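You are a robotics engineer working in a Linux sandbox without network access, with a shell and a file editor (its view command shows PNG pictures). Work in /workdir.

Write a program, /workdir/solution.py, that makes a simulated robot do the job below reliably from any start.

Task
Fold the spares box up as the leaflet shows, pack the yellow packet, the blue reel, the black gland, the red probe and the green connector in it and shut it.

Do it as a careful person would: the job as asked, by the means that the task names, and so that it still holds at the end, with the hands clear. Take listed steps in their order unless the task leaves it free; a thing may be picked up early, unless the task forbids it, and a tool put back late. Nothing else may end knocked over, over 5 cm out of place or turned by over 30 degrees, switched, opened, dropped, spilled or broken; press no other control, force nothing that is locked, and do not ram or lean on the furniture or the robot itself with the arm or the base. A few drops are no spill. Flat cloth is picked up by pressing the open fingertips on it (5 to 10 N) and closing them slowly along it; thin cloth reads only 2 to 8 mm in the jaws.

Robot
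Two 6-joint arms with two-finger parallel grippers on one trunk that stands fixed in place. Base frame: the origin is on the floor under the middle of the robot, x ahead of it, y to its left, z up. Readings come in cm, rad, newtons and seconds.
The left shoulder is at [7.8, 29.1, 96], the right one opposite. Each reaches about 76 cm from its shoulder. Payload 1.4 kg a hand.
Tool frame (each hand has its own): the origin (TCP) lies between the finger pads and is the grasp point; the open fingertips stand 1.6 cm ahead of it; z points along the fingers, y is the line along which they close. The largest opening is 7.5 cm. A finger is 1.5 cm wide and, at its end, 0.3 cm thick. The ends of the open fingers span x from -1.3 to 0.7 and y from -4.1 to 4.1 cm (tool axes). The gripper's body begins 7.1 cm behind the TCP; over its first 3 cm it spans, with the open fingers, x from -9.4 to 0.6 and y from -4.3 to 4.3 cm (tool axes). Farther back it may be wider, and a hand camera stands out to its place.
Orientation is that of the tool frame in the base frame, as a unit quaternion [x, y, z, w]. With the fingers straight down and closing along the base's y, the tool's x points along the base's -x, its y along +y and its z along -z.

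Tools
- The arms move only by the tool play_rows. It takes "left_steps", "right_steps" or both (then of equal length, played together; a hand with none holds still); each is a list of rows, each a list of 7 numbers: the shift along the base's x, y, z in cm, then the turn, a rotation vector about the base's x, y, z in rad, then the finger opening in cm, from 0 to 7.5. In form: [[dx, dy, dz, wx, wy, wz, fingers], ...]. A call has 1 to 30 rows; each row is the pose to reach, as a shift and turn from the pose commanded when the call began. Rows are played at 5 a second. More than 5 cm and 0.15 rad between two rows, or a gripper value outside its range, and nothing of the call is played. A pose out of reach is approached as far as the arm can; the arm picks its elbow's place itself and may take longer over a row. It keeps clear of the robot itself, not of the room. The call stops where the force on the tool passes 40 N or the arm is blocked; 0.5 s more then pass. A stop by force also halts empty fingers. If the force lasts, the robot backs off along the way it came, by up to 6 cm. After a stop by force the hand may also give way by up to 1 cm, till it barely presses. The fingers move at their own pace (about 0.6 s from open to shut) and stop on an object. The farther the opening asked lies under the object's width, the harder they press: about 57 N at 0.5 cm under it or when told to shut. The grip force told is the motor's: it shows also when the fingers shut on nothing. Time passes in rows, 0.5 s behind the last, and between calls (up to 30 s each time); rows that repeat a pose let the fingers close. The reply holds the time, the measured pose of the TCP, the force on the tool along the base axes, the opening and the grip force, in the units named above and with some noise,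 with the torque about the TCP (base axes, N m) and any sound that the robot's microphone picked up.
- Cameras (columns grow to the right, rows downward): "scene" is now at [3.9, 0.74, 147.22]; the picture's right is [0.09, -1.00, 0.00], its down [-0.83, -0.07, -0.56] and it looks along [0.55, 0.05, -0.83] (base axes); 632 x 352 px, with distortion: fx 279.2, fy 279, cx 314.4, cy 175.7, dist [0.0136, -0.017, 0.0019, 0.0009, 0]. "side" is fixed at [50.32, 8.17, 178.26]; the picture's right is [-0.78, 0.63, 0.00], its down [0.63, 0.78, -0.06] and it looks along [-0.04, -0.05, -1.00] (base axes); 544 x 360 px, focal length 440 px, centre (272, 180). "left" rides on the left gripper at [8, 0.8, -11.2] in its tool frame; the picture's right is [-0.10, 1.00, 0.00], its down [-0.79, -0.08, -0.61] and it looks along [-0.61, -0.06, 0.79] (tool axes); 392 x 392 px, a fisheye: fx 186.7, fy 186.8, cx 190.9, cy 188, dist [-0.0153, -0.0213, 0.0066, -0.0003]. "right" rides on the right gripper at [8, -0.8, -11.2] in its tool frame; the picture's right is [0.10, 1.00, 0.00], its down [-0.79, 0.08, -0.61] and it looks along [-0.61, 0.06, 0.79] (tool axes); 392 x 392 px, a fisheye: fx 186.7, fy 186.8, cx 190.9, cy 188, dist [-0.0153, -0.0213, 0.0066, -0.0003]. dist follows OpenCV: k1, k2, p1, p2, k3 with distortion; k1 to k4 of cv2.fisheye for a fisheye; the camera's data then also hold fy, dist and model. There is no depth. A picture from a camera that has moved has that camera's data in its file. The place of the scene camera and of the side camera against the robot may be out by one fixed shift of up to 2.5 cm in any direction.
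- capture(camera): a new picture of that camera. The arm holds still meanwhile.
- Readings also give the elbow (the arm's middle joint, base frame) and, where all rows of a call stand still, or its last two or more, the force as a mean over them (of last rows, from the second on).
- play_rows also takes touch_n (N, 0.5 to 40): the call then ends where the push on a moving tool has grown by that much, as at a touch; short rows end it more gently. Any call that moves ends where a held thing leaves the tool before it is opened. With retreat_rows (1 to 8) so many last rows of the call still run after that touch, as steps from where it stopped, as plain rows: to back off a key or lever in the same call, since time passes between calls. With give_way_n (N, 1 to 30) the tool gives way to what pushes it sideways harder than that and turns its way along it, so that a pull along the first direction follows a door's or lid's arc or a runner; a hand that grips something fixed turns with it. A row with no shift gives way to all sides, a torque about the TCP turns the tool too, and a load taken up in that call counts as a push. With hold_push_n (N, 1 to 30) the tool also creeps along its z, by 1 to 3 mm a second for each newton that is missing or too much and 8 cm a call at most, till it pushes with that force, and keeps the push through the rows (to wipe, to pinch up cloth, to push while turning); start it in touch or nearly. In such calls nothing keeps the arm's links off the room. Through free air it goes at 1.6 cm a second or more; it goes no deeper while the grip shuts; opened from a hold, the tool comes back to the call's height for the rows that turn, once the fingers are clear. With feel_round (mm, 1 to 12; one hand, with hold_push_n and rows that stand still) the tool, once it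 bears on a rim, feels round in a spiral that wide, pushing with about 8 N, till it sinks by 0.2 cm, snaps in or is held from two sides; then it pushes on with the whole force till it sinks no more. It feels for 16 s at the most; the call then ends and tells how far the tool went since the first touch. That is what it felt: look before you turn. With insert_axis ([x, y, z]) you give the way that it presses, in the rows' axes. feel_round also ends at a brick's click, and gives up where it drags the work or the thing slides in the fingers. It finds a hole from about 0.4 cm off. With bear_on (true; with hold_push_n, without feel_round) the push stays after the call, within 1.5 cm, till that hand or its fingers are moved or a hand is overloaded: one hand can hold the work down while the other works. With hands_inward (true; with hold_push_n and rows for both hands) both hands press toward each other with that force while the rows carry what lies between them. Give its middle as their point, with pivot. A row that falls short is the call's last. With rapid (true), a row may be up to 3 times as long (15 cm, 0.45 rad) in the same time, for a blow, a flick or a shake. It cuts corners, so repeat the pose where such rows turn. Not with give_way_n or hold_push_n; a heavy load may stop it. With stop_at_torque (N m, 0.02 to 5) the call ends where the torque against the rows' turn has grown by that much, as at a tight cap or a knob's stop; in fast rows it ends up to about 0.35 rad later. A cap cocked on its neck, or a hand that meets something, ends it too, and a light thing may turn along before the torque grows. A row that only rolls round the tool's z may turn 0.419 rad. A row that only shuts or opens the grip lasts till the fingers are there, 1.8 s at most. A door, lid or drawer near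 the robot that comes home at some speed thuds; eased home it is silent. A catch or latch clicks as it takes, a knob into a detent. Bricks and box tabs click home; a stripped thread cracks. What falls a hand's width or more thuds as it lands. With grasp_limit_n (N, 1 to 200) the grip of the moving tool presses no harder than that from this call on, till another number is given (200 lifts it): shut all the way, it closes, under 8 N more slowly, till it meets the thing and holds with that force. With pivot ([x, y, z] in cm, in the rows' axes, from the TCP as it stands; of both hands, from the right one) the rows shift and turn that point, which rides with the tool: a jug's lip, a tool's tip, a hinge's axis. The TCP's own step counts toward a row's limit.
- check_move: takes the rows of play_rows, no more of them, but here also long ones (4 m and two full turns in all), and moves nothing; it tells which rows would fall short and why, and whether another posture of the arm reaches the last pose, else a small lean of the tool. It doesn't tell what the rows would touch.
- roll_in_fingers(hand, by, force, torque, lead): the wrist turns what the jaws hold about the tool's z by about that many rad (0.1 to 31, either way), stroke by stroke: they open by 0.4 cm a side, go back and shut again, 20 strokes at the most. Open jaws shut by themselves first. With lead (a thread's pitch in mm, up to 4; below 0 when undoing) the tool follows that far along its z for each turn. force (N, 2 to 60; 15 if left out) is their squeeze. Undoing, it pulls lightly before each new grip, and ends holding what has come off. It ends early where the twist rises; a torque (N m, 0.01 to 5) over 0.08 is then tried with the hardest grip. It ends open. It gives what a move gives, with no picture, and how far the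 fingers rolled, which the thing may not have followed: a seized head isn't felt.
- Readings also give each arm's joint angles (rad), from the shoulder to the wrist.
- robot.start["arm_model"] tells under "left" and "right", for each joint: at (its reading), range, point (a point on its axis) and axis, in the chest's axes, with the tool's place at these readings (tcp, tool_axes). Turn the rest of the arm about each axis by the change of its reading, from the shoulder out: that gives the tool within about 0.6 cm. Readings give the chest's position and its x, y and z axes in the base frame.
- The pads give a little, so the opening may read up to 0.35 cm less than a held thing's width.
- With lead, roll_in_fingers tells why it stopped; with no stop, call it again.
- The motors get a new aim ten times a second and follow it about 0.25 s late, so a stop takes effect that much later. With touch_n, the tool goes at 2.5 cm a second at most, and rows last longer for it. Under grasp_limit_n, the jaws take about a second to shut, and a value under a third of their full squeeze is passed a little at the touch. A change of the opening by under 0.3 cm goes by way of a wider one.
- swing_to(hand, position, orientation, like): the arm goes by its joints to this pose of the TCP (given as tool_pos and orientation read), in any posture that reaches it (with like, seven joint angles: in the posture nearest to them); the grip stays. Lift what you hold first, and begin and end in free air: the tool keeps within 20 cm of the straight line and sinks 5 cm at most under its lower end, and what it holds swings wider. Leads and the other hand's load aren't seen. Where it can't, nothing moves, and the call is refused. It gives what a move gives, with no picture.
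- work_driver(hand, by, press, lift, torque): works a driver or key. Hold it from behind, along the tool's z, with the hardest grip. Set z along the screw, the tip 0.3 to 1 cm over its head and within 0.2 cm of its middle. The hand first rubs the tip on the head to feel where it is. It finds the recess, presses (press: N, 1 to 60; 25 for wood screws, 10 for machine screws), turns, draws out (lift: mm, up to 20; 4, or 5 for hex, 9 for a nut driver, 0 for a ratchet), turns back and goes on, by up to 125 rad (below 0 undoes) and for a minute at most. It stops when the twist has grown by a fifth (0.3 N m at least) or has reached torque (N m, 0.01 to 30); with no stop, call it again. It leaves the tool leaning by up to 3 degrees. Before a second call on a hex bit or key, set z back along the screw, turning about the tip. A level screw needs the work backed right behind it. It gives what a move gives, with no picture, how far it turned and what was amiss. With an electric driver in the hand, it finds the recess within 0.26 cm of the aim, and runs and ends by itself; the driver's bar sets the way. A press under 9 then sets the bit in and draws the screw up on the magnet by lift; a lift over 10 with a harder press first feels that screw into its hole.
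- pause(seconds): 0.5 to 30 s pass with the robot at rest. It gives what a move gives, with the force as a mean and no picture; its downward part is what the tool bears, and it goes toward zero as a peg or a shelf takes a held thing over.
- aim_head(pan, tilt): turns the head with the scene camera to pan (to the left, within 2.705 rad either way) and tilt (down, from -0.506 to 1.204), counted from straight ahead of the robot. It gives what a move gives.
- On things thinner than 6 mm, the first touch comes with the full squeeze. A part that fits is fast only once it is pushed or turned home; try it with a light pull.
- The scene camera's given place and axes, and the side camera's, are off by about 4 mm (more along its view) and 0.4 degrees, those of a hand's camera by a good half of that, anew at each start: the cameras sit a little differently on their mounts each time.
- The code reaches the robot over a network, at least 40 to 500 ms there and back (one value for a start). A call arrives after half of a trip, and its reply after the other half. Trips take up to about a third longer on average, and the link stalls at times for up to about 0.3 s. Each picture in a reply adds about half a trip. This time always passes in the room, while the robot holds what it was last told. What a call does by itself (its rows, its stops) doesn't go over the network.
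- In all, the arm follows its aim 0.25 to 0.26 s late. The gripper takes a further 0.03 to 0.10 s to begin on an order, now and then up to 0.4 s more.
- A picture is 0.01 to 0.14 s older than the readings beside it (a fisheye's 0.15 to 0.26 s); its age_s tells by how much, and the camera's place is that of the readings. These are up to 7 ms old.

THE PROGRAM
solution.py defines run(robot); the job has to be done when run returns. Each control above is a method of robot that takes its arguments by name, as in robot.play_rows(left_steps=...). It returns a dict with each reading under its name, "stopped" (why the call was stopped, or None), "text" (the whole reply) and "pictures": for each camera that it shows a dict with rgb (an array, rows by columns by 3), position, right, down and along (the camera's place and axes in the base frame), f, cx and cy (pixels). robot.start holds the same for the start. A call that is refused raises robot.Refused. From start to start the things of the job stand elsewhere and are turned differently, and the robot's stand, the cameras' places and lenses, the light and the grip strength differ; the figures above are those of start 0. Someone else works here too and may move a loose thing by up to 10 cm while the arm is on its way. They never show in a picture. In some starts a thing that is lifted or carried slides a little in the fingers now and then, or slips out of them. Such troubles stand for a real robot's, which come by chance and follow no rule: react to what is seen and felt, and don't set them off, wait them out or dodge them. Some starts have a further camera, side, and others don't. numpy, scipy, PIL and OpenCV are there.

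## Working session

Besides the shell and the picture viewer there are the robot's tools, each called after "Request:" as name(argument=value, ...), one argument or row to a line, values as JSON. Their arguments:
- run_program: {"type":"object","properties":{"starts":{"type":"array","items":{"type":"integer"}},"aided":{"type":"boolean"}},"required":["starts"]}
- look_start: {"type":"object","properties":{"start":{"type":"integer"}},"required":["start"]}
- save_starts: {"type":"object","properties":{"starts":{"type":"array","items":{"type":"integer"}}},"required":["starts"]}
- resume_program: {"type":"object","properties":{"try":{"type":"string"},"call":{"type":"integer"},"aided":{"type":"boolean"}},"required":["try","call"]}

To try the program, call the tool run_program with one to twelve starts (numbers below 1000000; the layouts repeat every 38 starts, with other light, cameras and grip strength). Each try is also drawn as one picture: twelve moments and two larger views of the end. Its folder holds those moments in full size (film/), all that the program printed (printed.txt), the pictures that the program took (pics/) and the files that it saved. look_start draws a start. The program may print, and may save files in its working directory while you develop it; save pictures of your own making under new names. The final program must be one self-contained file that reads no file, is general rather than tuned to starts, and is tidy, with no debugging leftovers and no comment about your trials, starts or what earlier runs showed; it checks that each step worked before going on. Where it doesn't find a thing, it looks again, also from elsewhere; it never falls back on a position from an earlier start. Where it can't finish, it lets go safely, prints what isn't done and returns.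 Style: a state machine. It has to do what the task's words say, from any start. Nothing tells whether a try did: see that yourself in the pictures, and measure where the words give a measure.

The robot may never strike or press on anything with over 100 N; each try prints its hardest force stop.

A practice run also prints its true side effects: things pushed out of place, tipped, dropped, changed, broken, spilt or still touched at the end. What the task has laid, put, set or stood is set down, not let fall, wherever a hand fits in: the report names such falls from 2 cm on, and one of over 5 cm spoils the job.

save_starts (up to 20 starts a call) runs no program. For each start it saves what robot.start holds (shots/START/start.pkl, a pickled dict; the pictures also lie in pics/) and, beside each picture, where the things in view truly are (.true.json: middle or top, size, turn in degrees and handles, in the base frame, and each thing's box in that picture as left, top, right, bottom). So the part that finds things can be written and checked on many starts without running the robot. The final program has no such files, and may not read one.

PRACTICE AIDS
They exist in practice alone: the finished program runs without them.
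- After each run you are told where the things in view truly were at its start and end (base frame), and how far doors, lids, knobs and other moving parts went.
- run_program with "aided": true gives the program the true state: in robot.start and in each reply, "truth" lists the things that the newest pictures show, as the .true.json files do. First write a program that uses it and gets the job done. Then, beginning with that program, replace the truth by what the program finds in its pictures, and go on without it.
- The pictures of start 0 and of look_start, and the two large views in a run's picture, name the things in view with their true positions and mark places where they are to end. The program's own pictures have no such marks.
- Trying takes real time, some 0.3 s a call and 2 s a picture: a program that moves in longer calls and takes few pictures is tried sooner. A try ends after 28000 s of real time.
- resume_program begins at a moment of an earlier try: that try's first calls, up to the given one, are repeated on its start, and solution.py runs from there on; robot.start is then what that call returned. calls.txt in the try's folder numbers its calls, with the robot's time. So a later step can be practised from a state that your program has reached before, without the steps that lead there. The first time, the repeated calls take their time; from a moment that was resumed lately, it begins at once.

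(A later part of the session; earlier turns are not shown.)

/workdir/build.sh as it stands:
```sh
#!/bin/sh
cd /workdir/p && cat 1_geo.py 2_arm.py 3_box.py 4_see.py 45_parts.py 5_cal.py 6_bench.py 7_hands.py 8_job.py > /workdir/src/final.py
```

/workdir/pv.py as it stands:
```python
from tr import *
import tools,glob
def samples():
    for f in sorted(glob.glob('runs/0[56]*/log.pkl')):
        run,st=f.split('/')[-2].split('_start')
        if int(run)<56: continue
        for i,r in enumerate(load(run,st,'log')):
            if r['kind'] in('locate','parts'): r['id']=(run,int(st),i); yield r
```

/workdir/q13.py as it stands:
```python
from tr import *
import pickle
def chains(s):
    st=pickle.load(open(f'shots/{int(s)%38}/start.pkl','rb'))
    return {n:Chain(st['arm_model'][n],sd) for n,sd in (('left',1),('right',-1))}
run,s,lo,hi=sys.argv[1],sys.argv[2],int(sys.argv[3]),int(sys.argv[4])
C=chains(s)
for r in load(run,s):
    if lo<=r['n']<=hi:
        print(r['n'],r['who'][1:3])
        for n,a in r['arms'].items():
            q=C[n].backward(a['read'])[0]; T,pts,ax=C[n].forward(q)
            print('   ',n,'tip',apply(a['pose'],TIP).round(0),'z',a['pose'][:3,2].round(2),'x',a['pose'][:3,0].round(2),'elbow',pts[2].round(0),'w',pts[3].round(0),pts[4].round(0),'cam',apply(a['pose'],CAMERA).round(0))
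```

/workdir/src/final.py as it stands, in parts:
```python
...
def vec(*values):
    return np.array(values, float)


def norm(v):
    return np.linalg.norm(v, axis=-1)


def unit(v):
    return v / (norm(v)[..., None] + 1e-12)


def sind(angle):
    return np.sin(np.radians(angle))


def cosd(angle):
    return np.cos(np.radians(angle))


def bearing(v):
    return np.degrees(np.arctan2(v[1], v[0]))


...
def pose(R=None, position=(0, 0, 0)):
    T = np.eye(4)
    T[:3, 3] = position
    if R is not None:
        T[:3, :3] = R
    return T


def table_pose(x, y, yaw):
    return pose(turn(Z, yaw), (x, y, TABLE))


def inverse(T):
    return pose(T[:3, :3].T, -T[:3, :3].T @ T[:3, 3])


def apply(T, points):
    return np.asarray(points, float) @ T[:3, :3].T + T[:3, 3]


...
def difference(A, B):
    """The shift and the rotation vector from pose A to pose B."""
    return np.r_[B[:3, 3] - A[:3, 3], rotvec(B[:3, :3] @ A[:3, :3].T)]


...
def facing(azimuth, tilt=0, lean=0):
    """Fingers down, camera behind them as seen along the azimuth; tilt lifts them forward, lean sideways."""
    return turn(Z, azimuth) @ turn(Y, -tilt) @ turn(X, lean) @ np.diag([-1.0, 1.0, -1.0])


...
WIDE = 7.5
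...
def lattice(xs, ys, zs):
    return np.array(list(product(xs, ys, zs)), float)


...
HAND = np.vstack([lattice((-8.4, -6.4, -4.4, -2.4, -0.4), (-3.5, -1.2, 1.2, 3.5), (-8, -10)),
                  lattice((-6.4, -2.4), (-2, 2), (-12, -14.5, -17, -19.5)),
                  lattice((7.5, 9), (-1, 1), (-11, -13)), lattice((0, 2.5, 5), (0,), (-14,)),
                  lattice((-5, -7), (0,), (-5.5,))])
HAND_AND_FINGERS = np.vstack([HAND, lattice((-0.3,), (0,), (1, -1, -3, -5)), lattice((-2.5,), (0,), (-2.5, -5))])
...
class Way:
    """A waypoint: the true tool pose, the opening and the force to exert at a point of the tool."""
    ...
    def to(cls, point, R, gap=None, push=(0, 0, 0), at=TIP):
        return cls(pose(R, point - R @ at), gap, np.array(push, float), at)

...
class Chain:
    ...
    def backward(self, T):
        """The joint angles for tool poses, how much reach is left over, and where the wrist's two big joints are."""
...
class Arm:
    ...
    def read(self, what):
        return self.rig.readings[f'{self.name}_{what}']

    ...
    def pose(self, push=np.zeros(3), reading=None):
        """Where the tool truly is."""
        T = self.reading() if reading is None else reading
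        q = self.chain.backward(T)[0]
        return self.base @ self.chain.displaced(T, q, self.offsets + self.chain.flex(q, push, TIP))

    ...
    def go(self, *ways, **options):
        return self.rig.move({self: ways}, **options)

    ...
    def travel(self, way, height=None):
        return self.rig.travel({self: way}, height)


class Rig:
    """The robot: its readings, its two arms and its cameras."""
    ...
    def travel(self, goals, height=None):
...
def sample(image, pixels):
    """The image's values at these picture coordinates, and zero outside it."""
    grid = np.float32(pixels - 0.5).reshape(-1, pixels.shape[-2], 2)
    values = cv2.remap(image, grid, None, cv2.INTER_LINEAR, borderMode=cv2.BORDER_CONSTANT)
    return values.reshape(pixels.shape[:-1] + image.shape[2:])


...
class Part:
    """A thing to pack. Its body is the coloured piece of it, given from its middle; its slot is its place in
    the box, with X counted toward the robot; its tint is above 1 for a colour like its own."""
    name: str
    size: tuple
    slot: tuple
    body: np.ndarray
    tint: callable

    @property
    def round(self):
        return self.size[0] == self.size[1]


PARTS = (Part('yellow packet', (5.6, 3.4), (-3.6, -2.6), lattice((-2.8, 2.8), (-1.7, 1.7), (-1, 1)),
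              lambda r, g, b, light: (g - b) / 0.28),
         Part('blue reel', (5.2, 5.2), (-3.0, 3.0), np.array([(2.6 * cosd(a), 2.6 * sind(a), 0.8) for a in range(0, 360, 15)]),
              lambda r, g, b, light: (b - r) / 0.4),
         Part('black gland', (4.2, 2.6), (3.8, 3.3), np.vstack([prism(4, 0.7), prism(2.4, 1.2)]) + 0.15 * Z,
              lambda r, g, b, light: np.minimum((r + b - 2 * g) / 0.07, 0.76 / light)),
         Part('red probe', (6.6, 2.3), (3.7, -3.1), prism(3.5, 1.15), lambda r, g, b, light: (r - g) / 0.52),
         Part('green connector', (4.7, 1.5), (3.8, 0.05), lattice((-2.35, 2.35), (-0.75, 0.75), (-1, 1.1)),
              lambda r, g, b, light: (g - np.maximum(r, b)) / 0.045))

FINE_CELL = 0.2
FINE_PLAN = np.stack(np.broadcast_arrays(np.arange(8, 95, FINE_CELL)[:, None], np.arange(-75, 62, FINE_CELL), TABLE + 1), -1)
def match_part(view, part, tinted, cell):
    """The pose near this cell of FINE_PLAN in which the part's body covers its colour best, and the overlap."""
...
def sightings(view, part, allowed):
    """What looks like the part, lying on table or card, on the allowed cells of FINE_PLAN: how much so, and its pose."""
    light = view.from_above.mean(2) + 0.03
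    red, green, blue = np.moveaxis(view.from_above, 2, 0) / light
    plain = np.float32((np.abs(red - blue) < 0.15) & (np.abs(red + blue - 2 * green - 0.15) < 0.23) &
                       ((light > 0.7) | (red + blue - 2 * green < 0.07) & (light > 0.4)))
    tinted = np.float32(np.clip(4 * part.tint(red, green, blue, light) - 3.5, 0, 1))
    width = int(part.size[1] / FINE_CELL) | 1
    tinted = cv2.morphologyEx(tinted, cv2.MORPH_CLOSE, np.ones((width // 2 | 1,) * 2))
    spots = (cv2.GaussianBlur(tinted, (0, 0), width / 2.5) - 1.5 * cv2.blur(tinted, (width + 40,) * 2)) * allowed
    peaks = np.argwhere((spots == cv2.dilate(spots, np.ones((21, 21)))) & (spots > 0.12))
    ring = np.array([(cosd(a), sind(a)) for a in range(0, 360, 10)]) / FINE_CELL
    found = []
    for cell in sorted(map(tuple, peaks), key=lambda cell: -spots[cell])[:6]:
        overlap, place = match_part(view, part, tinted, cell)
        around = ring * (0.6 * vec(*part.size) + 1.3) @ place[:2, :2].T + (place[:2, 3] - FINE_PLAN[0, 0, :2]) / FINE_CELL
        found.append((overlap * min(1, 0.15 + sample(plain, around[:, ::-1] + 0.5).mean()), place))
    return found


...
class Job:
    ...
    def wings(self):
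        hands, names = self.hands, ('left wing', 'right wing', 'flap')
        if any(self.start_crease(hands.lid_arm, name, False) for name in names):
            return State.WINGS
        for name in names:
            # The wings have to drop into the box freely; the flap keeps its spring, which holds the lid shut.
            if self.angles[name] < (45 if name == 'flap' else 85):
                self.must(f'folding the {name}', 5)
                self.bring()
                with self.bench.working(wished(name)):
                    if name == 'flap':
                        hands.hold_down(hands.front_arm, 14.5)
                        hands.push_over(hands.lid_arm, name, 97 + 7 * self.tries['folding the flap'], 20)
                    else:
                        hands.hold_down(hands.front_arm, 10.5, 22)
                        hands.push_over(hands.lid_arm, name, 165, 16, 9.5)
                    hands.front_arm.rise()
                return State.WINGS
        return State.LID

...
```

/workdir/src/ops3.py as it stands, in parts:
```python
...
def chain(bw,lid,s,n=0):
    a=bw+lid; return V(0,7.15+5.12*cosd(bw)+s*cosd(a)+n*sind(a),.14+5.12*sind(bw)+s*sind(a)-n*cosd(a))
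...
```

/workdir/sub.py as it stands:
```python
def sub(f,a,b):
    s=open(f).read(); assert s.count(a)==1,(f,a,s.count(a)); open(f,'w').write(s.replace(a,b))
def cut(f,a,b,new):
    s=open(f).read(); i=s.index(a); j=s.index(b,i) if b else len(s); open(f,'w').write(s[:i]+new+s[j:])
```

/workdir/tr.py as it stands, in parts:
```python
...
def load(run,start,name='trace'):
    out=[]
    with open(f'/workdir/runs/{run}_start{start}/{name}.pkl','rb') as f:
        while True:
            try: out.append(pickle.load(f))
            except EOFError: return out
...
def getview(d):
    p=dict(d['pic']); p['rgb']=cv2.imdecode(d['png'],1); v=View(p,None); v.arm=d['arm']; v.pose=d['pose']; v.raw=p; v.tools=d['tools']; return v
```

```bash
cd /workdir && cat > q14.py <<'E'
from tr import *
from collections import defaultdict
run=sys.argv[1]; out=defaultdict(list)
for s in sys.argv[2:]:
    best={}
    for r in load(run,s):
        a,b=(apply(x['pose'],HAND_AND_FINGERS) for x in r['arms'].values()); d=cdist(a,b); i,j=np.unravel_index(d.argmin(),d.shape)
        op=next((w for w in r['who'] if w in 'drag pinch_up push_over fold_ear roll_front lock_front press_wall_top lift_lid raise_lid lower_lid tuck_flap'.split()),None)
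        if op and d.min()<best.get(op,(99,))[0]: best[op]=(d.min(),r['n'],HAND_AND_FINGERS[i].round(0),HAND_AND_FINGERS[j].round(0))
    for k,v in best.items(): out[k].append((s,)+v)
for k,v in out.items():
    m=min(v,key=lambda x:x[1]); print(k,' '.join('%s:%.1f'%x[:2] for x in v if x[1]<9),m[2:])
E
python3 q14.py 061 0 2 8 14 21 4 13 28 34 15
```

```text
drag  (254, array([-8., -4., -8.]), array([-8.,  4., -8.]))
pinch_up  (186, array([-0.,  0.,  1.]), array([ -8.,  -4., -10.]))
push_over 0:4.6 2:3.2 8:3.0 14:3.1 21:3.1 4:4.3 13:3.1 28:3.1 34:3.0 15:4.7 (532, array([ -8.,   4., -10.]), array([  9.,  -1., -11.]))
fold_ear 0:5.1 2:5.1 8:5.0 14:5.0 21:4.1 4:4.8 13:3.7 28:4.9 34:4.0 15:4.4 (601, array([-8.,  4., -8.]), array([-8.,  4., -8.]))
roll_front 0:3.9 2:4.2 8:3.7 14:3.7 21:3.6 4:3.7 13:3.7 28:4.1 34:3.5 15:3.5 (393, array([-8., -4., -8.]), array([-8.,  1., -8.]))
lock_front 0:3.7 2:3.6 8:3.5 14:3.6 21:3.2 4:3.4 13:3.3 28:3.9 34:3.1 15:4.9 (394, array([-8., -4., -8.]), array([-8.,  1., -8.]))
lift_lid  (482, array([ -8.,  -1., -10.]), array([-0.,  4., -8.]))
raise_lid 0:6.4 2:6.5 8:6.3 14:6.4 21:6.4 4:6.5 13:6.4 28:6.4 34:6.2 (685, array([-8.,  1., -8.]), array([-0.,  0.,  1.]))
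lower_lid  (616, array([-0.,  0.,  1.]), array([-0.,  0.,  1.]))
tuck_flap  (718, array([-0.,  0.,  1.]), array([-0.,  0.,  1.]))
press_wall_top  (427, array([ -0.,  -4., -10.]), array([-7.,  0., -6.]))
```

```bash
cd /workdir && sed -i 's/hands.hold_down(hands.front_arm, 10.5, 22)/hands.hold_down(hands.front_arm, 9, 22)/' p/8_job.py && cat p/1_geo.py | sed -n '1,121p' | grep -A8 'def facing\|def tool_axes\|def difference' && ./build.sh && cat > solution.py <<'E'
import sys,pickle; sys.path.insert(0,'/workdir/src')
from final import *
def run(robot):
    rig=Rig(robot); out=[]
    rig.travel({arm: Way.to(vec(26, 44 * arm.side, 102), facing(20 * arm.side, 10)) for arm in rig.arms})
    for arm in rig.arms:
        arm.travel(Way.to(vec(34,20*arm.side,90),facing(0,10),WIDE)); arm.go(Way.to(vec(34,20*arm.side,90),facing(0,10),WIDE),hold=2)
        cases=list(product(range(-150,121,30),(-8,10,28),(8,25),(73,78),(7.5,)))+list(product((-90,0,90),(-8,10),(8,),(73,),(3,)))+list(product((-90,0,90),(-8,10),(-5,38),(73,),(7.5,)))
        for az,tilt,y,z,gap in cases[::1 if arm.side>0 else 5]:
            R=facing(az*arm.side,tilt); T1=pose(R,(34,y*arm.side,z)); T2=pose(R,(12,y*arm.side,z))
            if arm.chain.backward(T1)[1]<0: continue
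            rows=[[*difference(arm.command,T).tolist(),gap] for T in (T1,T2)]
            try: r=robot.check_move(**{arm.name+'_steps':rows})
            except robot.Refused as e: r={'text':'REFUSED '+str(e)}
            out.append((arm.name,az,tilt,y,z,gap,T2,r['text']))
        arm.travel(Way.to(vec(26, 44 * arm.side, 102), facing(20 * arm.side, 10)))
    pickle.dump(out,open('body.pkl','wb')); print(len(out),out[20][-1],'\n'*3000)
E
```

```text
def difference(A, B):
    """The shift and the rotation vector from pose A to pose B."""
    return np.r_[B[:3, 3] - A[:3, 3], rotvec(B[:3, :3] @ A[:3, :3].T)]


def blend(A, B, share):
    change = difference(A, B) * share
    return pose(rotation(change[3:]) @ A[:3, :3], A[:3, 3] + change[:3])

--
def tool_axes(along, closing):
    """The orientation with the fingers pointing along one direction and closing along the other."""
    z = unit(along)
    y = unit(closing - z * (closing @ z))
    return np.array([np.cross(y, z), y, z]).T


def facing(azimuth, tilt=0, lean=0):
    """Fingers down, camera behind them as seen along the azimuth; tilt lifts them forward, lean sideways."""
    return turn(Z, azimuth) @ turn(Y, -tilt) @ turn(X, lean) @ np.diag([-1.0, 1.0, -1.0])
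```

Request:
run_program(
  starts=[34],
  aided=true,
)

```text
start 34: the program ran to its end; ended at 40 s after 139 calls; force stops 0; side effects: none; picture: runs/062_start34/film.png
truly, at the start (base frame, cm): spares box middle [39.2, 4.3, 72.1], turned 157.0 degrees; yellow packet middle [27.7, 38.1, 73.0], turned -69.0 degrees; spares box inside top [39.1, 4.2, 72.3], turned 157.0 degrees; blue reel middle [43.3, 30.8, 72.9], turned 96.0 degrees; black gland middle [21.2, 25.6, 73.1], turned 100.0 degrees; red probe middle [54.9, -21.6, 73.0], turned 104.0 degrees; green connector middle [40.7, -34.6, 73.0], turned 44.0 degrees; spares box inner wall middle [45.2, 18.6, 72.1], turned to -0.0 degrees (shut 90.0, open 0.0); spares box wall top middle [44.1, 15.9, 72.1], turned to -0.0 degrees (shut 90.0, open 0.0); spares box right front ear middle [32.2, 17.8, 72.1], turned to -0.0 degrees (shut 90.0, open 0.0); surge arrester socket middle [27.0, -53.5, 74.3], turned -83.0 degrees; spares box front wall middle [42.9, 13.3, 72.1], turned to -0.0 degrees (shut 90.0, open 0.0); black fuse holder middle [40.0, -55.5, 75.1], turned -94.0 degrees; spares box right side middle [28.4, 8.8, 72.1], turned to 0.0 degrees (shut 90.0, open 0.0); black plug-in fuse middle [25.0, -61.0, 73.1], turned -86.0 degrees; spares box left front ear middle [53.7, 8.8, 72.1], turned to -0.0 degrees (shut 90.0, open 0.0)
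truly, at the end (base frame, cm): spares box middle [39.2, 4.3, 72.1], turned 157.0 degrees; yellow packet middle [27.7, 38.1, 73.0], turned -69.0 degrees; spares box inside top [39.1, 4.2, 72.3], turned 157.0 degrees; blue reel middle [43.3, 30.8, 72.9], turned 96.0 degrees; black gland middle [21.2, 25.6, 73.1], turned 100.0 degrees; red probe middle [54.9, -21.6, 73.0], turned 104.0 degrees; green connector middle [40.7, -34.6, 73.0], turned 44.0 degrees; surge arrester socket middle [27.0, -53.5, 74.3], turned -83.0 degrees; black fuse holder middle [40.0, -55.5, 75.1], turned -94.0 degrees; black plug-in fuse middle [25.0, -61.0, 73.1], turned -86.0 degrees; red fuse holder middle [40.0, -61.5, 75.1], turned -85.0 degrees; red plug-in fuse middle [25.0, -67.0, 73.1], turned -98.0 degrees; spares box lid flap middle [28.4, -21.2, 72.1], turned to 0.0 degrees (shut 90.0, open 0.0); spares box right front ear middle [32.2, 17.8, 72.1], turned to -0.0 degrees (shut 90.0, open 0.0); spares box left lid wing middle [41.5, -17.5, 72.1], turned to 0.0 degrees (shut 90.0, open 0.0); spares box lid middle [31.8, -13.1, 72.1], turned to -0.0 degrees (shut 90.0, open 0.0)
truly, parts that move: spares box inner wall turns from 90 (shut) to 0 (open) degrees: -0 at the start, -0 to -0 on the way, -0 at the end; spares box wall top turns from 90 (shut) to 0 (open) degrees: -0 at the start, -0 to -0 on the way, -0 at the end; spares box right front ear turns from 90 (shut) to 0 (open) degrees: -0 at the start, -0 to -0 on the way, -0 at the end; spares box front wall turns from 90 (shut) to 0 (open) degrees: -0 at the start, -0 to -0 on the way, -0 at the end; spares box right side turns from 90 (shut) to 0 (open) degrees: 0 at the start, 0 to 0 on the way, 0 at the end; spares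 box left front ear turns from 90 (shut) to 0 (open) degrees: -0 at the start, -0 to -0 on the way, -0 at the end; spares box lid flap turns from 90 (shut) to 0 (open) degrees: 0 at the start, 0 to 0 on the way, 0 at the end; spares box left lid wing turns from 90 (shut) to 0 (open) degrees: 0 at the start, 0 to 0 on the way, 0 at the end
```

```bash
cd /workdir && python3 - <<'E'
from tr import *
import re
out=pickle.load(open('runs/062_start34/body.pkl','rb')); print(out[20][-1])
from collections import defaultdict
tab=defaultdict(list)
for name,az,tilt,y,z,gap,T,text in out:
    m=re.search(r'row 2[^;]*?(body|joint|reach)[^;]*; short by ([\d.]+) cm',text)
    tab[name,az,tilt].append('y%d z%d g%.0f: %s'%(y,z,gap,('%s%.1f'%(m[1][0],12+float(m[2])) if m else '?')+'*'*('row 1' in text)))
for k,v in tab.items(): print(k,' | '.join(v))
E
```

```text
left hand would fall short: row 2 (row 2: the arm would meet the robot's body; short by 11.0 cm and 0.0 rad; no clear posture reaches the last pose from here)
('left', -150, -8) y8 z73 g8: b26.9 | y8 z78 g8: b28.3
('left', -150, 10) y8 z73 g8: b26.6 | y8 z78 g8: b26.6
('left', -120, -8) y8 z73 g8: b25.2 | y8 z78 g8: b27.2 | y25 z73 g8: b25.3 | y25 z78 g8: b27.2
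('left', -120, 10) y8 z73 g8: b26.0 | y8 z78 g8: b26.0 | y25 z73 g8: b26.0 | y25 z78 g8: b26.0
('left', -120, 28) y8 z73 g8: b24.7 | y8 z78 g8: b23.8
('left', -90, -8) y8 z73 g8: b22.8 | y8 z78 g8: b23.0 | y25 z73 g8: b22.8 | y25 z78 g8: b23.0 | y8 z73 g3: b22.8 | y-5 z73 g8: b22.8 | y38 z73 g8: b22.8
('left', -90, 10) y8 z73 g8: b23.0 | y8 z78 g8: b23.0 | y25 z73 g8: b23.0 | y25 z78 g8: b23.0 | y8 z73 g3: b23.0 | y-5 z73 g8: b23.0 | y38 z73 g8: b23.0
('left', -90, 28) y8 z73 g8: b23.0 | y8 z78 g8: b23.0 | y25 z73 g8: b23.0 | y25 z78 g8: b23.0
('left', -60, -8) y8 z73 g8: b21.2 | y8 z78 g8: b21.6 | y25 z73 g8: b21.2 | y25 z78 g8: b21.6
('left', -60, 10) y8 z73 g8: b22.5 | y8 z78 g8: b22.8 | y25 z73 g8: b22.5 | y25 z78 g8: b22.8
('left', -60, 28) y8 z73 g8: b23.6 | y8 z78 g8: b23.6 | y25 z73 g8: b23.6 | y25 z78 g8: b23.6
('left', -30, -8) y8 z73 g8: b23.4 | y8 z78 g8: b19.6 | y25 z73 g8: b23.4 | y25 z78 g8: b19.6
('left', -30, 10) y8 z73 g8: b26.8 | y8 z78 g8: b21.0 | y25 z73 g8: b26.7 | y25 z78 g8: b21.0
('left', -30, 28) y8 z73 g8: b28.9 | y8 z78 g8: b29.0 | y25 z73 g8: b28.9 | y25 z78 g8: b29.0
('left', 0, -8) y8 z73 g8: b24.4 | y8 z78 g8: b17.0 | y25 z73 g8: b24.2 | y25 z78 g8: b17.1 | y8 z73 g3: b24.4 | y-5 z73 g8: b24.4 | y38 z73 g8: b24.6
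('left', 0, 10) y8 z73 g8: b28.5 | y8 z78 g8: b18.6 | y25 z73 g8: b28.4 | y25 z78 g8: b22.0 | y8 z73 g3: b28.5 | y-5 z73 g8: b28.9 | y38 z73 g8: b28.7
('left', 0, 28) y8 z73 g8: b30.6 | y8 z78 g8: b30.9 | y25 z73 g8: b30.6 | y25 z78 g8: b31.2
('left', 30, -8) y8 z73 g8: b24.1 | y8 z78 g8: b19.6 | y25 z73 g8: b24.1 | y25 z78 g8: b19.6
('left', 30, 10) y8 z73 g8: b27.6 | y8 z78 g8: b21.0 | y25 z73 g8: b27.4 | y25 z78 g8: b21.0
('left', 30, 28) y8 z73 g8: b29.8 | y8 z78 g8: b29.9 | y25 z73 g8: b29.8 | y25 z78 g8: b30.0
('left', 60, -8) y8 z73 g8: b21.9 | y8 z78 g8: b21.6 | y25 z73 g8: b21.9 | y25 z78 g8: b21.6
('left', 60, 10) y8 z73 g8: b24.2 | y8 z78 g8: b22.7 | y25 z73 g8: b24.2 | y25 z78 g8: b22.6
('left', 60, 28) y8 z73 g8: j25.3 | y8 z78 g8: b25.5 | y25 z73 g8: b25.3 | y25 z78 g8: b25.3
('left', 90, -8) y25 z73 g8: b23.0 | y25 z78 g8: b23.0 | y38 z73 g8: b23.0
('left', 90, 10) y25 z73 g8: b23.0 | y25 z78 g8: b23.0 | y38 z73 g8: b23.0
('left', 90, 28) y25 z73 g8: j24.4 | y25 z78 g8: j24.4
('right', -150, -8) y8 z73 g8: b26.9
('right', -150, 10) y8 z78 g8: b26.6
('right', -120, -8) y25 z78 g8: b27.2
('right', -120, 28) y8 z73 g8: b24.7
('right', -90, -8) y8 z78 g8: b23.0 | y8 z73 g3: b22.8
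('right', -90, 10) y25 z73 g8: b23.0
('right', -90, 28) y25 z78 g8: b23.0
('right', -60, 10) y8 z73 g8: b22.5
('right', -60, 28) y8 z78 g8: b23.6
('right', -30, -8) y25 z73 g8: b23.4
('right', -30, 10) y25 z78 g8: b21.2
('right', 0, -8) y8 z73 g8: b24.6 | y-5 z73 g8: b24.4
('right', 0, 10) y8 z78 g8: b18.6
('right', 0, 28) y25 z73 g8: b30.6
('right', 30, -8) y25 z78 g8: b19.6
('right', 30, 28) y8 z73 g8: b29.8
('right', 60, -8) y8 z78 g8: b21.6
('right', 60, 10) y25 z73 g8: b24.2
('right', 60, 28) y25 z78 g8: b25.3
('right', 90, -8) y38 z73 g8: b23.0
```

```bash
cd /workdir && cat > an17.py <<'E'
from tr import *
import re
from q13m import chains
out=pickle.load(open('runs/062_start34/body.pkl','rb')); C=chains(34)
D=[]
for name,az,tilt,y,z,gap,T,text in out:
    m=re.search(r'row 2[^;]*?(body)[^;]*; short by ([\d.]+) cm',text)
    if m and name=='left' and y in(8,25): D.append((az,tilt,y,z,T,12+float(m[2])))
def pred(T,P,top,wr):
    for x in np.arange(34,12,-.1):
        T=T.copy(); T[0,3]=x; p=apply(T,P); w=C['left'].backward(T)[2]
        cl=lambda p: np.maximum(p[:,0]-16,p[:,2]-top).min()
        if min(cl(p)-1.5,cl(w)-wr)<0: return x
    return 12
for top,wr in ((89.5,5.5),(86,5.5),(85,5.5),(84,5.5),(85,7)):
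    P=np.vstack([HAND,lattice((-9,-1),(-5.5,5.5),(-9,-11))])
    e=np.array([pred(d[4],P,top,wr)-d[5] for d in D]); print(top,wr,np.percentile(e,[0,10,50,90,100]).round(1),[(d[:4],round(x,1)) for d,x in zip(D,e) if x<-.6 or x>2.5 and top<86][:12:2])
E
sed -n '1,5p' q13.py > q13m.py; python3 an17.py
```

```text
89.5 5.5 [-0.6 -0.1  0.3  4.7 10. ] [((-120, 28, 8, 73), np.float64(-0.6))]
86 5.5 [-3.3 -1.   0.1  1.7  9.6] [((-150, 10, 8, 78), np.float64(-1.4)), ((-120, 10, 25, 78), np.float64(-2.1)), ((-120, 28, 8, 78), np.float64(-3.3)), ((-30, -8, 25, 78), np.float64(-1.3)), ((0, -8, 25, 78), np.float64(-1.2)), ((30, -8, 25, 78), np.float64(-1.3))]
85 5.5 [-5.  -1.9 -0.   1.2  2.3] [((-150, 10, 8, 78), np.float64(-4.0)), ((-120, 10, 25, 78), np.float64(-5.0)), ((-120, 28, 8, 78), np.float64(-3.3)), ((-90, 10, 25, 78), np.float64(-2.0)), ((-60, -8, 25, 78), np.float64(-1.9)), ((-60, 10, 25, 78), np.float64(-1.8))]
84 5.5 [-8.5 -5.6 -0.   1.2  2.3] [((-150, -8, 8, 78), np.float64(-0.9)), ((-120, -8, 8, 78), np.float64(-2.0)), ((-120, 10, 8, 78), np.float64(-5.6)), ((-120, 28, 8, 73), np.float64(-0.6)), ((-90, -8, 8, 78), np.float64(-2.1)), ((-90, 10, 8, 78), np.float64(-5.6))]
85 7 [-5.  -1.9 -0.   1.2  2.3] [((-150, 10, 8, 78), np.float64(-4.0)), ((-120, 10, 25, 78), np.float64(-5.0)), ((-120, 28, 8, 78), np.float64(-3.3)), ((-90, 10, 25, 78), np.float64(-2.0)), ((-60, -8, 25, 78), np.float64(-1.9)), ((-60, 10, 25, 78), np.float64(-1.8))]
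```

```bash
cd /workdir && cat pt.py | head -40; cat > q15.py <<'E'
from tr import *
L=[r for r in load('061','34','log') if r['kind']=='spot']
ims=[]
for i in (0,7,15):
    v=getview(L[i]['views'][0]); fa=v.from_above; c=((vec(21.2,25.6)-FINE_PLAN[0,0,:2])/FINE_CELL).astype(int)
    w=fa[c[0]-50:c[0]+50,c[1]-50:c[1]+50]; light=w.mean(2)+.03; r,g,b=np.moveaxis(w,2,0)/light
    for nm,(a,bb) in dict(gland=(50,50),l=(50,70),r=(50,30),far=(70,50),near=(36,50),lit=(95,50)).items(): print(i,nm,'light %.2f pink %.3f'%(light[a-2:a+2,bb-2:bb+2].mean(),(r+b-2*g)[a-2:a+2,bb-2:bb+2].mean()),end='; ')
    print()
    t=np.clip(4*PARTS[2].tint(r,g,b,light)-3.5,0,1)
    plain=(np.abs(r - b) < 0.15) & (np.abs(r + b - 2 * g - 0.15) < 0.23) &((light > 0.7) | (r + b - 2 * g < 0.07) & (light > 0.4))
    ims.append(np.hstack([np.clip(w*150,0,255)[...,::-1],np.dstack([t*255]*3),np.dstack([plain*255]*3)]))
cv2.imwrite('v/sn.png',cv2.resize(np.vstack(ims).astype(np.uint8),None,fx=2,fy=2))
E
python3 q15.py; python3 - <<'E'
import json,glob
for s in range(38):
    T={}
    for f in glob.glob(f'/workdir/shots/{s}/**/*.true.json',recursive=True):
        d=json.load(open(f)); d=d if isinstance(d,list) else d.get('things',d)
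        for t in d: T[t['name']]=t
    print(*[f"{s}:{n[:3]}{T[n]['centre'][:2]}" for n in ('yellow packet','blue reel','black gland','red probe','green connector') if n in T and T[n]['centre'][0]<28],end=' ')
E
```

```text
from pv import *
import time
from collections import defaultdict
S=defaultdict(list); t0=time.time(); n=0
for r in samples():
    v=getview(r['views'][0])
    for p in PARTS:
        if r['kind']=='locate' and r['part']!=p.name or p.name not in r['fresh']: continue
        t=r['T'][p.name]; T=r['G']@table_pose(*t['centre'][:2],t['yaw']+90*(t['size'][0]<t['size'][1]))
        c=sightings(v,p,norm(FINE_PLAN-T[:3,3])<(14 if r['kind']=='locate' else 14)); n+=1
        c.sort(key=lambda x:-x[0])
        if not c: print(r['id'],p.name,'none'); continue
        e=inverse(T)@c[0][1]; a=0 if p.round else (bearing(e[:,0])+90)%180-90
        S[p.name,r['kind']].append((c[0][0],c[1][0] if len(c)>1 else 0,e[0,3],e[1,3],a))
        if norm(e[:2,3])>.7 or abs(a)>15 or c[0][0]<.5: print(r['id'],r['kind'],p.name,np.array(S[p.name,r['kind']][-1]))
for k,a in sorted(S.items()): a=np.array(a); print(k,len(a),'score',np.percentile(a[:,0],[0,50]),'2nd %.2f'%a[:,1].max(),a[:,2:].mean(0),a[:,2:].std(0))
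print((time.time()-t0)/n)
0 gland light 0.48 pink 0.167; 0 l light 1.02 pink -0.006; 0 r light 1.05 pink 0.029; 0 far light 1.46 pink -0.008; 0 near light 0.65 pink 0.199; 0 lit light 1.50 pink -0.007; 
7 gland light 0.36 pink 0.264; 7 l light 0.67 pink 0.052; 7 r light 0.53 pink 0.087; 7 far light 0.95 pink 0.017; 7 near light 0.44 pink 0.125; 7 lit light 1.05 pink -0.005; 
15 gland light 0.52 pink 0.201; 15 l light 0.80 pink 0.002; 15 r light 0.96 pink 0.023; 15 far light 1.26 pink -0.017; 15 near light 0.73 pink 0.030; 15 lit light 1.18 pink -0.023; 
    4:bla[27.8, 24.5]   7:gre[22.9, -24.7]      13:yel[22.2, 8.5]     18:yel[22.3, 13.9] 18:blu[26.4, 22.2] 19:bla[24.1, 25.8]  21:gre[27.7, -26.6] 22:bla[25.5, 32.2] 22:red[27.3, -39.2]  24:red[26.0, -43.6]    28:red[26.4, -29.4]    32:yel[27.8, 6.6]  34:yel[27.7, 38.1] 34:bla[21.2, 25.6]    
```

View /workdir/v/sn.png

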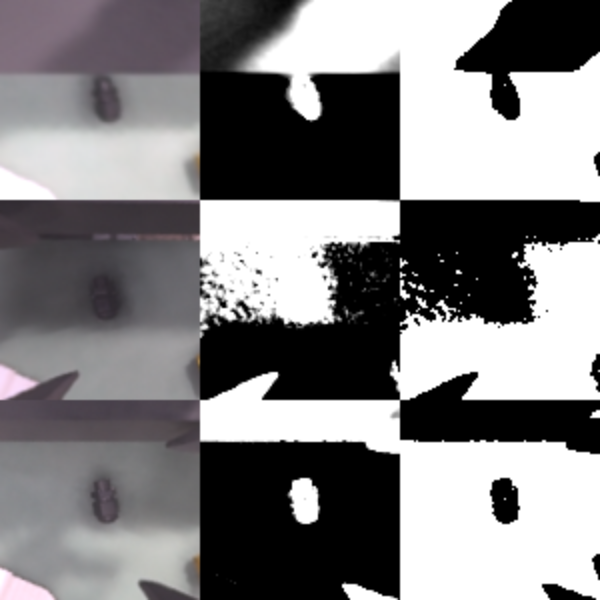

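```bash
cd /workdir && cp src/final.py /tmp/final_old.py && python3 - <<'E'
from sub import *
f='p/45_parts.py'
sub(f,"its tint is above 1 for a colour like its own.","its tints, one for each kind of light, are above 1 for\n    a colour like its own.")
sub(f,"    tint: callable\n","    tints: callable\n")
sub(f,"lambda r, g, b, light: (g - b) / 0.28)","lambda r, g, b, light: [(g - b) / 0.28, (g - b) / 0.14])")
sub(f,"lambda r, g, b, light: (b - r) / 0.4)","lambda r, g, b, light: [(b - r) / 0.4])")
sub(f,"lambda r, g, b, light: np.minimum((r + b - 2 * g) / 0.07, 0.76 / light))","lambda r, g, b, light: [np.minimum((r + b - 2 * g) / pink, 0.76 / light) for pink in (0.07, 0.17)])")
sub(f,"lambda r, g, b, light: (r - g) / 0.52)","lambda r, g, b, light: [(r - g) / 0.52])")
sub(f,"lambda r, g, b, light: (g - np.maximum(r, b)) / 0.045))","lambda r, g, b, light: [(g - np.maximum(r, b)) / 0.045]))")
cut(f,"    plain = np.float32(",None,'''    pink = red + blue - 2 * green
    plain = np.float32((np.abs(red - blue) < 0.15) & (np.abs(pink - 0.15) < 0.23) &
                       ((light > 0.7) | (pink * light < 0.055) & (light > 0.4)))
    ring = np.array([(cosd(a), sind(a)) for a in range(0, 360, 10)]) / FINE_CELL
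    width = int(part.size[1] / FINE_CELL) | 1
    for tint in part.tints(red, green, blue, light):
        tinted = cv2.morphologyEx(np.float32(np.clip(4 * tint - 3.5, 0, 1)), cv2.MORPH_CLOSE, np.ones((width // 2 | 1,) * 2))
        tinted = cv2.morphologyEx(tinted, cv2.MORPH_TOPHAT, np.ones((37, 37)))
        spots = (cv2.GaussianBlur(tinted, (0, 0), width / 2.5) - 1.5 * cv2.blur(tinted, (width + 40,) * 2)) * allowed
        peaks = np.argwhere((spots == cv2.dilate(spots, np.ones((21, 21)))) & (spots > 0.12))
        for cell in sorted(map(tuple, peaks), key=lambda cell: -spots[cell])[:6]:
            overlap, place = match_part(view, part, tinted, cell)
            around = ring * (0.6 * vec(*part.size) + 1.3) @ place[:2, :2].T + (place[:2, 3] - FINE_PLAN[0, 0, :2]) / FINE_CELL
            yield overlap * min(1, 0.15 + sample(plain, around[:, ::-1] + 0.5).mean()), place
''')
E
./build.sh; cat > pt3.py <<'E'
from tr import *
import re,glob,importlib.util,time
from collections import defaultdict
import final
sp=importlib.util.spec_from_file_location('old','/tmp/final_old.py'); old=importlib.util.module_from_spec(sp); sys.modules['old']=old; sp.loader.exec_module(old)
def hides(T,eye,point):
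    fingers=[lattice((0,),(s*4,),(1,-.5,-2,-3.5,-5)) for s in (1,-1)]
    rays=apply(T,np.vstack([HAND,*fingers]))-eye; sight=unit(point-eye)
    return ((rays@sight>8)&(norm(np.cross(rays,sight))<1.5)).any()
S=defaultdict(list)
for s in sys.argv[2:]:
    txt=open(f'runs/{sys.argv[1]}_start{s}/printed.txt').read(); fe,le=map(float,re.search(r'front (\S+) left (\S+)',txt).groups())
    L=[r for r in load(sys.argv[1],s,'log') if r['kind']=='spot']; seen=set()
    for i,r in enumerate(L):
        v=getview(r['views'][0]); key=tuple(v.pose[:3,3].round(0))+(r['n']>350,)
        if key in seen: continue
        seen.add(key)
        close=v.arm and v.pose[2,3]<97.5 and norm(v.pose[:2,3]-r['around'][:2])<22
        for k in (0,2):
            p=PARTS[k]
            if close and r['part']!=p.name or p.name not in r['T']: continue
            t=r['T'][p.name]; T=r['G']@table_pose(*t['centre'][:2],t['yaw']+90*(t['size'][0]<t['size'][1]))
            x,y,_=np.moveaxis(FINE_PLAN,2,0); al=(norm(FINE_PLAN-T[:3,3])<(13 if close else 70))&(x>fe-4)&(y<le+2); res=[]
            for m in (old,final):
                c=[(w,pl) for w,pl in m.sightings(v,m.PARTS[k],al) if not any(hides(A,v.pose[:3,3],pl[:3,3]+Z) for A in v.tools)]
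                good=max([(w,pl) for w,pl in c if norm(pl[:2,3]-T[:2,3])<2],key=lambda z:z[0],default=(0,T)); bad=max([(w,pl) for w,pl in c if norm(pl[:2,3]-T[:2,3])>=2],key=lambda z:z[0],default=(0,T))
                e=inverse(T)@good[1]; res+=[good[0],bad[0],norm(e[:2,3]),abs((bearing(e[:,0])+90)%180-90)]
            S[p.name,bool(close)].append(res)
            if abs(res[0]-res[4])>.12 or res[5]>.42 or res[6]>.7 or res[7]>15: print(s,i,v.arm,p.name[:3],'close'*bool(close),np.array(res),bad[1][:2,3] if res[5]>.42 else '',flush=True)
for k,a in S.items(): a=np.array(a); print(k,len(a),a.mean(0),'maxbad',a[:,[1,5]].max(0))
E
(python3 pt3.py 061 34 0 2 8 14 15 > /tmp/a &) ; time python3 pt3.py 061 13 21 3 4 9 28; sleep 15; cat /tmp/a
```

```text
13 0 None yel  [ 0.    0.    0.    0.    0.55  0.1   1.05 51.22] 
13 0 None bla  [0.83 0.42 0.34 2.78 0.83 0.42 0.34 2.78] [89.2 37.6]
13 1 left bla  [ 0.74  0.35  0.3  13.22  0.74  0.47  0.3  13.22] [89.  38.4]
13 2 right bla  [0.   0.52 0.   0.   0.   0.52 0.   0.  ] [ 31.4 -32.6]
13 3 left bla  [0.   0.53 0.   0.   0.   0.53 0.   0.  ] [ 31.  -31.8]
13 4 right bla  [0.86 0.39 0.92 1.22 0.86 0.42 0.92 1.22] [51.8 44.2]
13 5 left bla  [0.   0.47 0.   0.   0.   0.47 0.   0.  ] [ 30.6 -32.8]
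13 6 right bla  [ 0.71  0.29  0.31 29.22  0.71  0.27  0.31 29.22] 
13 11 left bla  [0.   0.52 0.   0.   0.   0.52 0.   0.  ] [ 31.  -31.8]
13 14 left yel close [0.54 0.   0.92 0.78 0.68 0.   0.55 0.78] 
13 50 None yel  [ 0.    0.    0.    0.    0.54  0.    1.05 51.22] 
13 50 None bla  [0.82 0.42 0.24 3.78 0.82 0.42 0.24 3.78] [89.2 37.8]
13 51 left bla  [0.67 0.33 0.25 0.22 0.78 0.44 0.11 4.22] [89.  38.6]
13 52 right bla  [0.   0.52 0.   0.   0.   0.52 0.   0.  ] [ 31.4 -32.8]
13 53 left bla  [0.   0.54 0.   0.   0.   0.54 0.   0.  ] [ 30.8 -31.8]
13 54 right bla  [ 0.84  0.39  0.87 16.22  0.84  0.39  0.87 16.22] 
13 55 left bla  [0.   0.45 0.   0.   0.   0.45 0.   0.  ] [ 30.6 -32.6]
13 60 left bla  [0.   0.55 0.   0.   0.   0.55 0.   0.  ] [ 30.8 -31.8]
13 65 left bla  [0.69 0.4  0.25 0.22 0.75 0.43 0.11 4.22] [89.  38.4]
21 1 left yel  [0.44 0.   0.42 0.39 0.8  0.   0.42 3.61] 
21 1 left bla  [ 0.36  0.46  1.03 65.39  0.36  0.46  1.03 65.39] [ 64.6 -33.2]
4 0 None bla  [ 0.81  0.44  0.15 13.03  0.84  0.44  0.07  5.03] [ 28.4 -18.6]
9 0 None bla  [0.83 0.53 0.24 2.95 0.83 0.53 0.24 2.95] [29.8  1.6]
28 3 left bla close [0.85 0.33 0.95 0.01 0.85 0.35 0.95 0.01] 
28 12 left bla close [0.   0.44 0.   0.   0.   0.44 0.   0.  ] [31.4  2.2]
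28 13 left bla close [0.61 0.47 0.34 2.01 0.61 0.47 0.34 2.01] [32.  -6.2]
28 14 None bla  [0.84 0.52 0.06 2.01 0.84 0.52 0.06 2.01] [ 30.4 -40.8]
('yellow packet', False) 25 [0.31 0.01 0.11 0.57 0.38 0.09 0.19 4.79] maxbad [0.15 0.35]
('black gland', False) 25 [0.46 0.43 0.22 6.83 0.47 0.45 0.21 6.83] maxbad [0.55 0.55]
('yellow packet', True) 14 [0.83 0.   0.36 1.26 0.86 0.   0.32 1.12] maxbad [0. 0.]
('black gland', True) 13 [0.67 0.27 0.33 4.52 0.69 0.29 0.33 2.06] maxbad [0.47 0.47]
34 0 None bla  [ 0.46  0.38  0.13 33.98  0.48  0.44  0.15 13.98] [13.4 44.6]
34 1 left bla  [0.   0.43 0.   0.   0.   0.61 0.   0.  ] [ 54.6 -20.2]
34 4 right yel  [0.46 0.   0.21 7.02 0.65 0.07 0.57 0.98] 
34 4 right bla  [ 0.15  0.47  1.72 10.02  0.15  0.53  1.72 10.02] [ 54.4 -21.4]
34 6 right yel  [0.55 0.   0.2  7.02 0.64 0.16 0.82 0.98] 
34 7 left bla close [ 0.27  0.31  1.55 81.98  0.87  0.37  0.33  1.98] 
34 9 left yel  [0.22 0.   0.44 7.02 0.31 0.07 1.07 7.02] 
34 9 left bla  [0.   0.41 0.   0.   0.   0.61 0.   0.  ] [ 54.6 -20.2]
34 24 right yel  [0.46 0.   0.29 7.02 0.65 0.07 0.57 0.98] 
34 24 right bla  [0.   0.48 0.   0.   0.   0.55 0.   0.  ] [ 54.4 -21.4]
34 26 right yel  [0.56 0.   0.01 7.02 0.66 0.07 0.82 0.98] 
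34 32 right yel  [0.43 0.   0.29 7.02 0.66 0.03 0.57 0.98] 
34 32 right bla  [0.   0.5  0.   0.   0.   0.54 0.   0.  ] [ 54.2 -21.4]
34 42 None bla  [0.   0.42 0.   0.   0.5  0.44 0.15 5.98] [13.4 44.6]
34 43 left bla  [0.   0.38 0.   0.   0.   0.45 0.   0.  ] [ 54.8 -29.2]
34 44 right bla  [0.   0.55 0.   0.   0.   0.55 0.   0.  ] [ 53.4 -20.2]
34 45 left bla  [0.   0.52 0.   0.   0.   0.55 0.   0.  ] [ 54.2 -29.4]
34 46 right bla  [0.   0.38 0.   0.   0.   0.49 0.   0.  ] [ 54.6 -30. ]
34 47 left yel  [0.   0.32 0.   0.   0.73 0.32 0.83 5.02] 
34 48 right bla  [0.85 0.47 0.13 2.02 0.85 0.49 0.13 2.02] [33.2 -6.6]
34 49 left bla close [ 0.26  0.32  1.49 81.98  0.89  0.43  0.33  1.98] [22.4 13.4]
34 51 left bla  [0.   0.45 0.   0.   0.   0.51 0.   0.  ] [ 55.2 -29.2]
34 54 right bla  [0.   0.39 0.   0.   0.   0.46 0.   0.  ] [ 54.6 -30. ]
34 59 left bla  [0.   0.42 0.   0.   0.   0.51 0.   0.  ] [ 55.2 -29.2]
34 63 left yel  [0.   0.35 0.   0.   0.67 0.35 0.63 5.02] 
34 77 left yel  [ 0.    0.21  0.    0.    0.42  0.21  1.63 85.02] 
34 77 left bla  [0.   0.53 0.   0.   0.   0.57 0.   0.  ] [ 54.2 -29.2]
34 81 left bla close [ 0.26  0.36  1.69 81.98  0.88  0.42  0.33  1.98] 
34 89 left bla  [0.   0.39 0.   0.   0.89 0.5  0.33 2.02] [22.6 13.6]
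2 0 None bla  [0.8  0.46 0.1  9.8  0.8  0.46 0.1  9.8 ] [ 53.8 -26. ]
2 6 None bla  [0.79 0.51 0.1  1.8  0.79 0.51 0.1  1.8 ] [ 53.6 -25.8]
2 12 left bla close [0.53 0.5  0.24 4.2  0.53 0.5  0.24 4.2 ] [31.  4.]
8 0 None bla  [0.82 0.51 0.33 3.28 0.82 0.51 0.33 3.28] [ 29.6 -29.2]
14 0 None bla  [0.78 0.51 0.14 3.71 0.78 0.45 0.14 3.71] [27.4 27.8]
real	1m22.348s
user	1m19.924s
sys	0m0.798s
```

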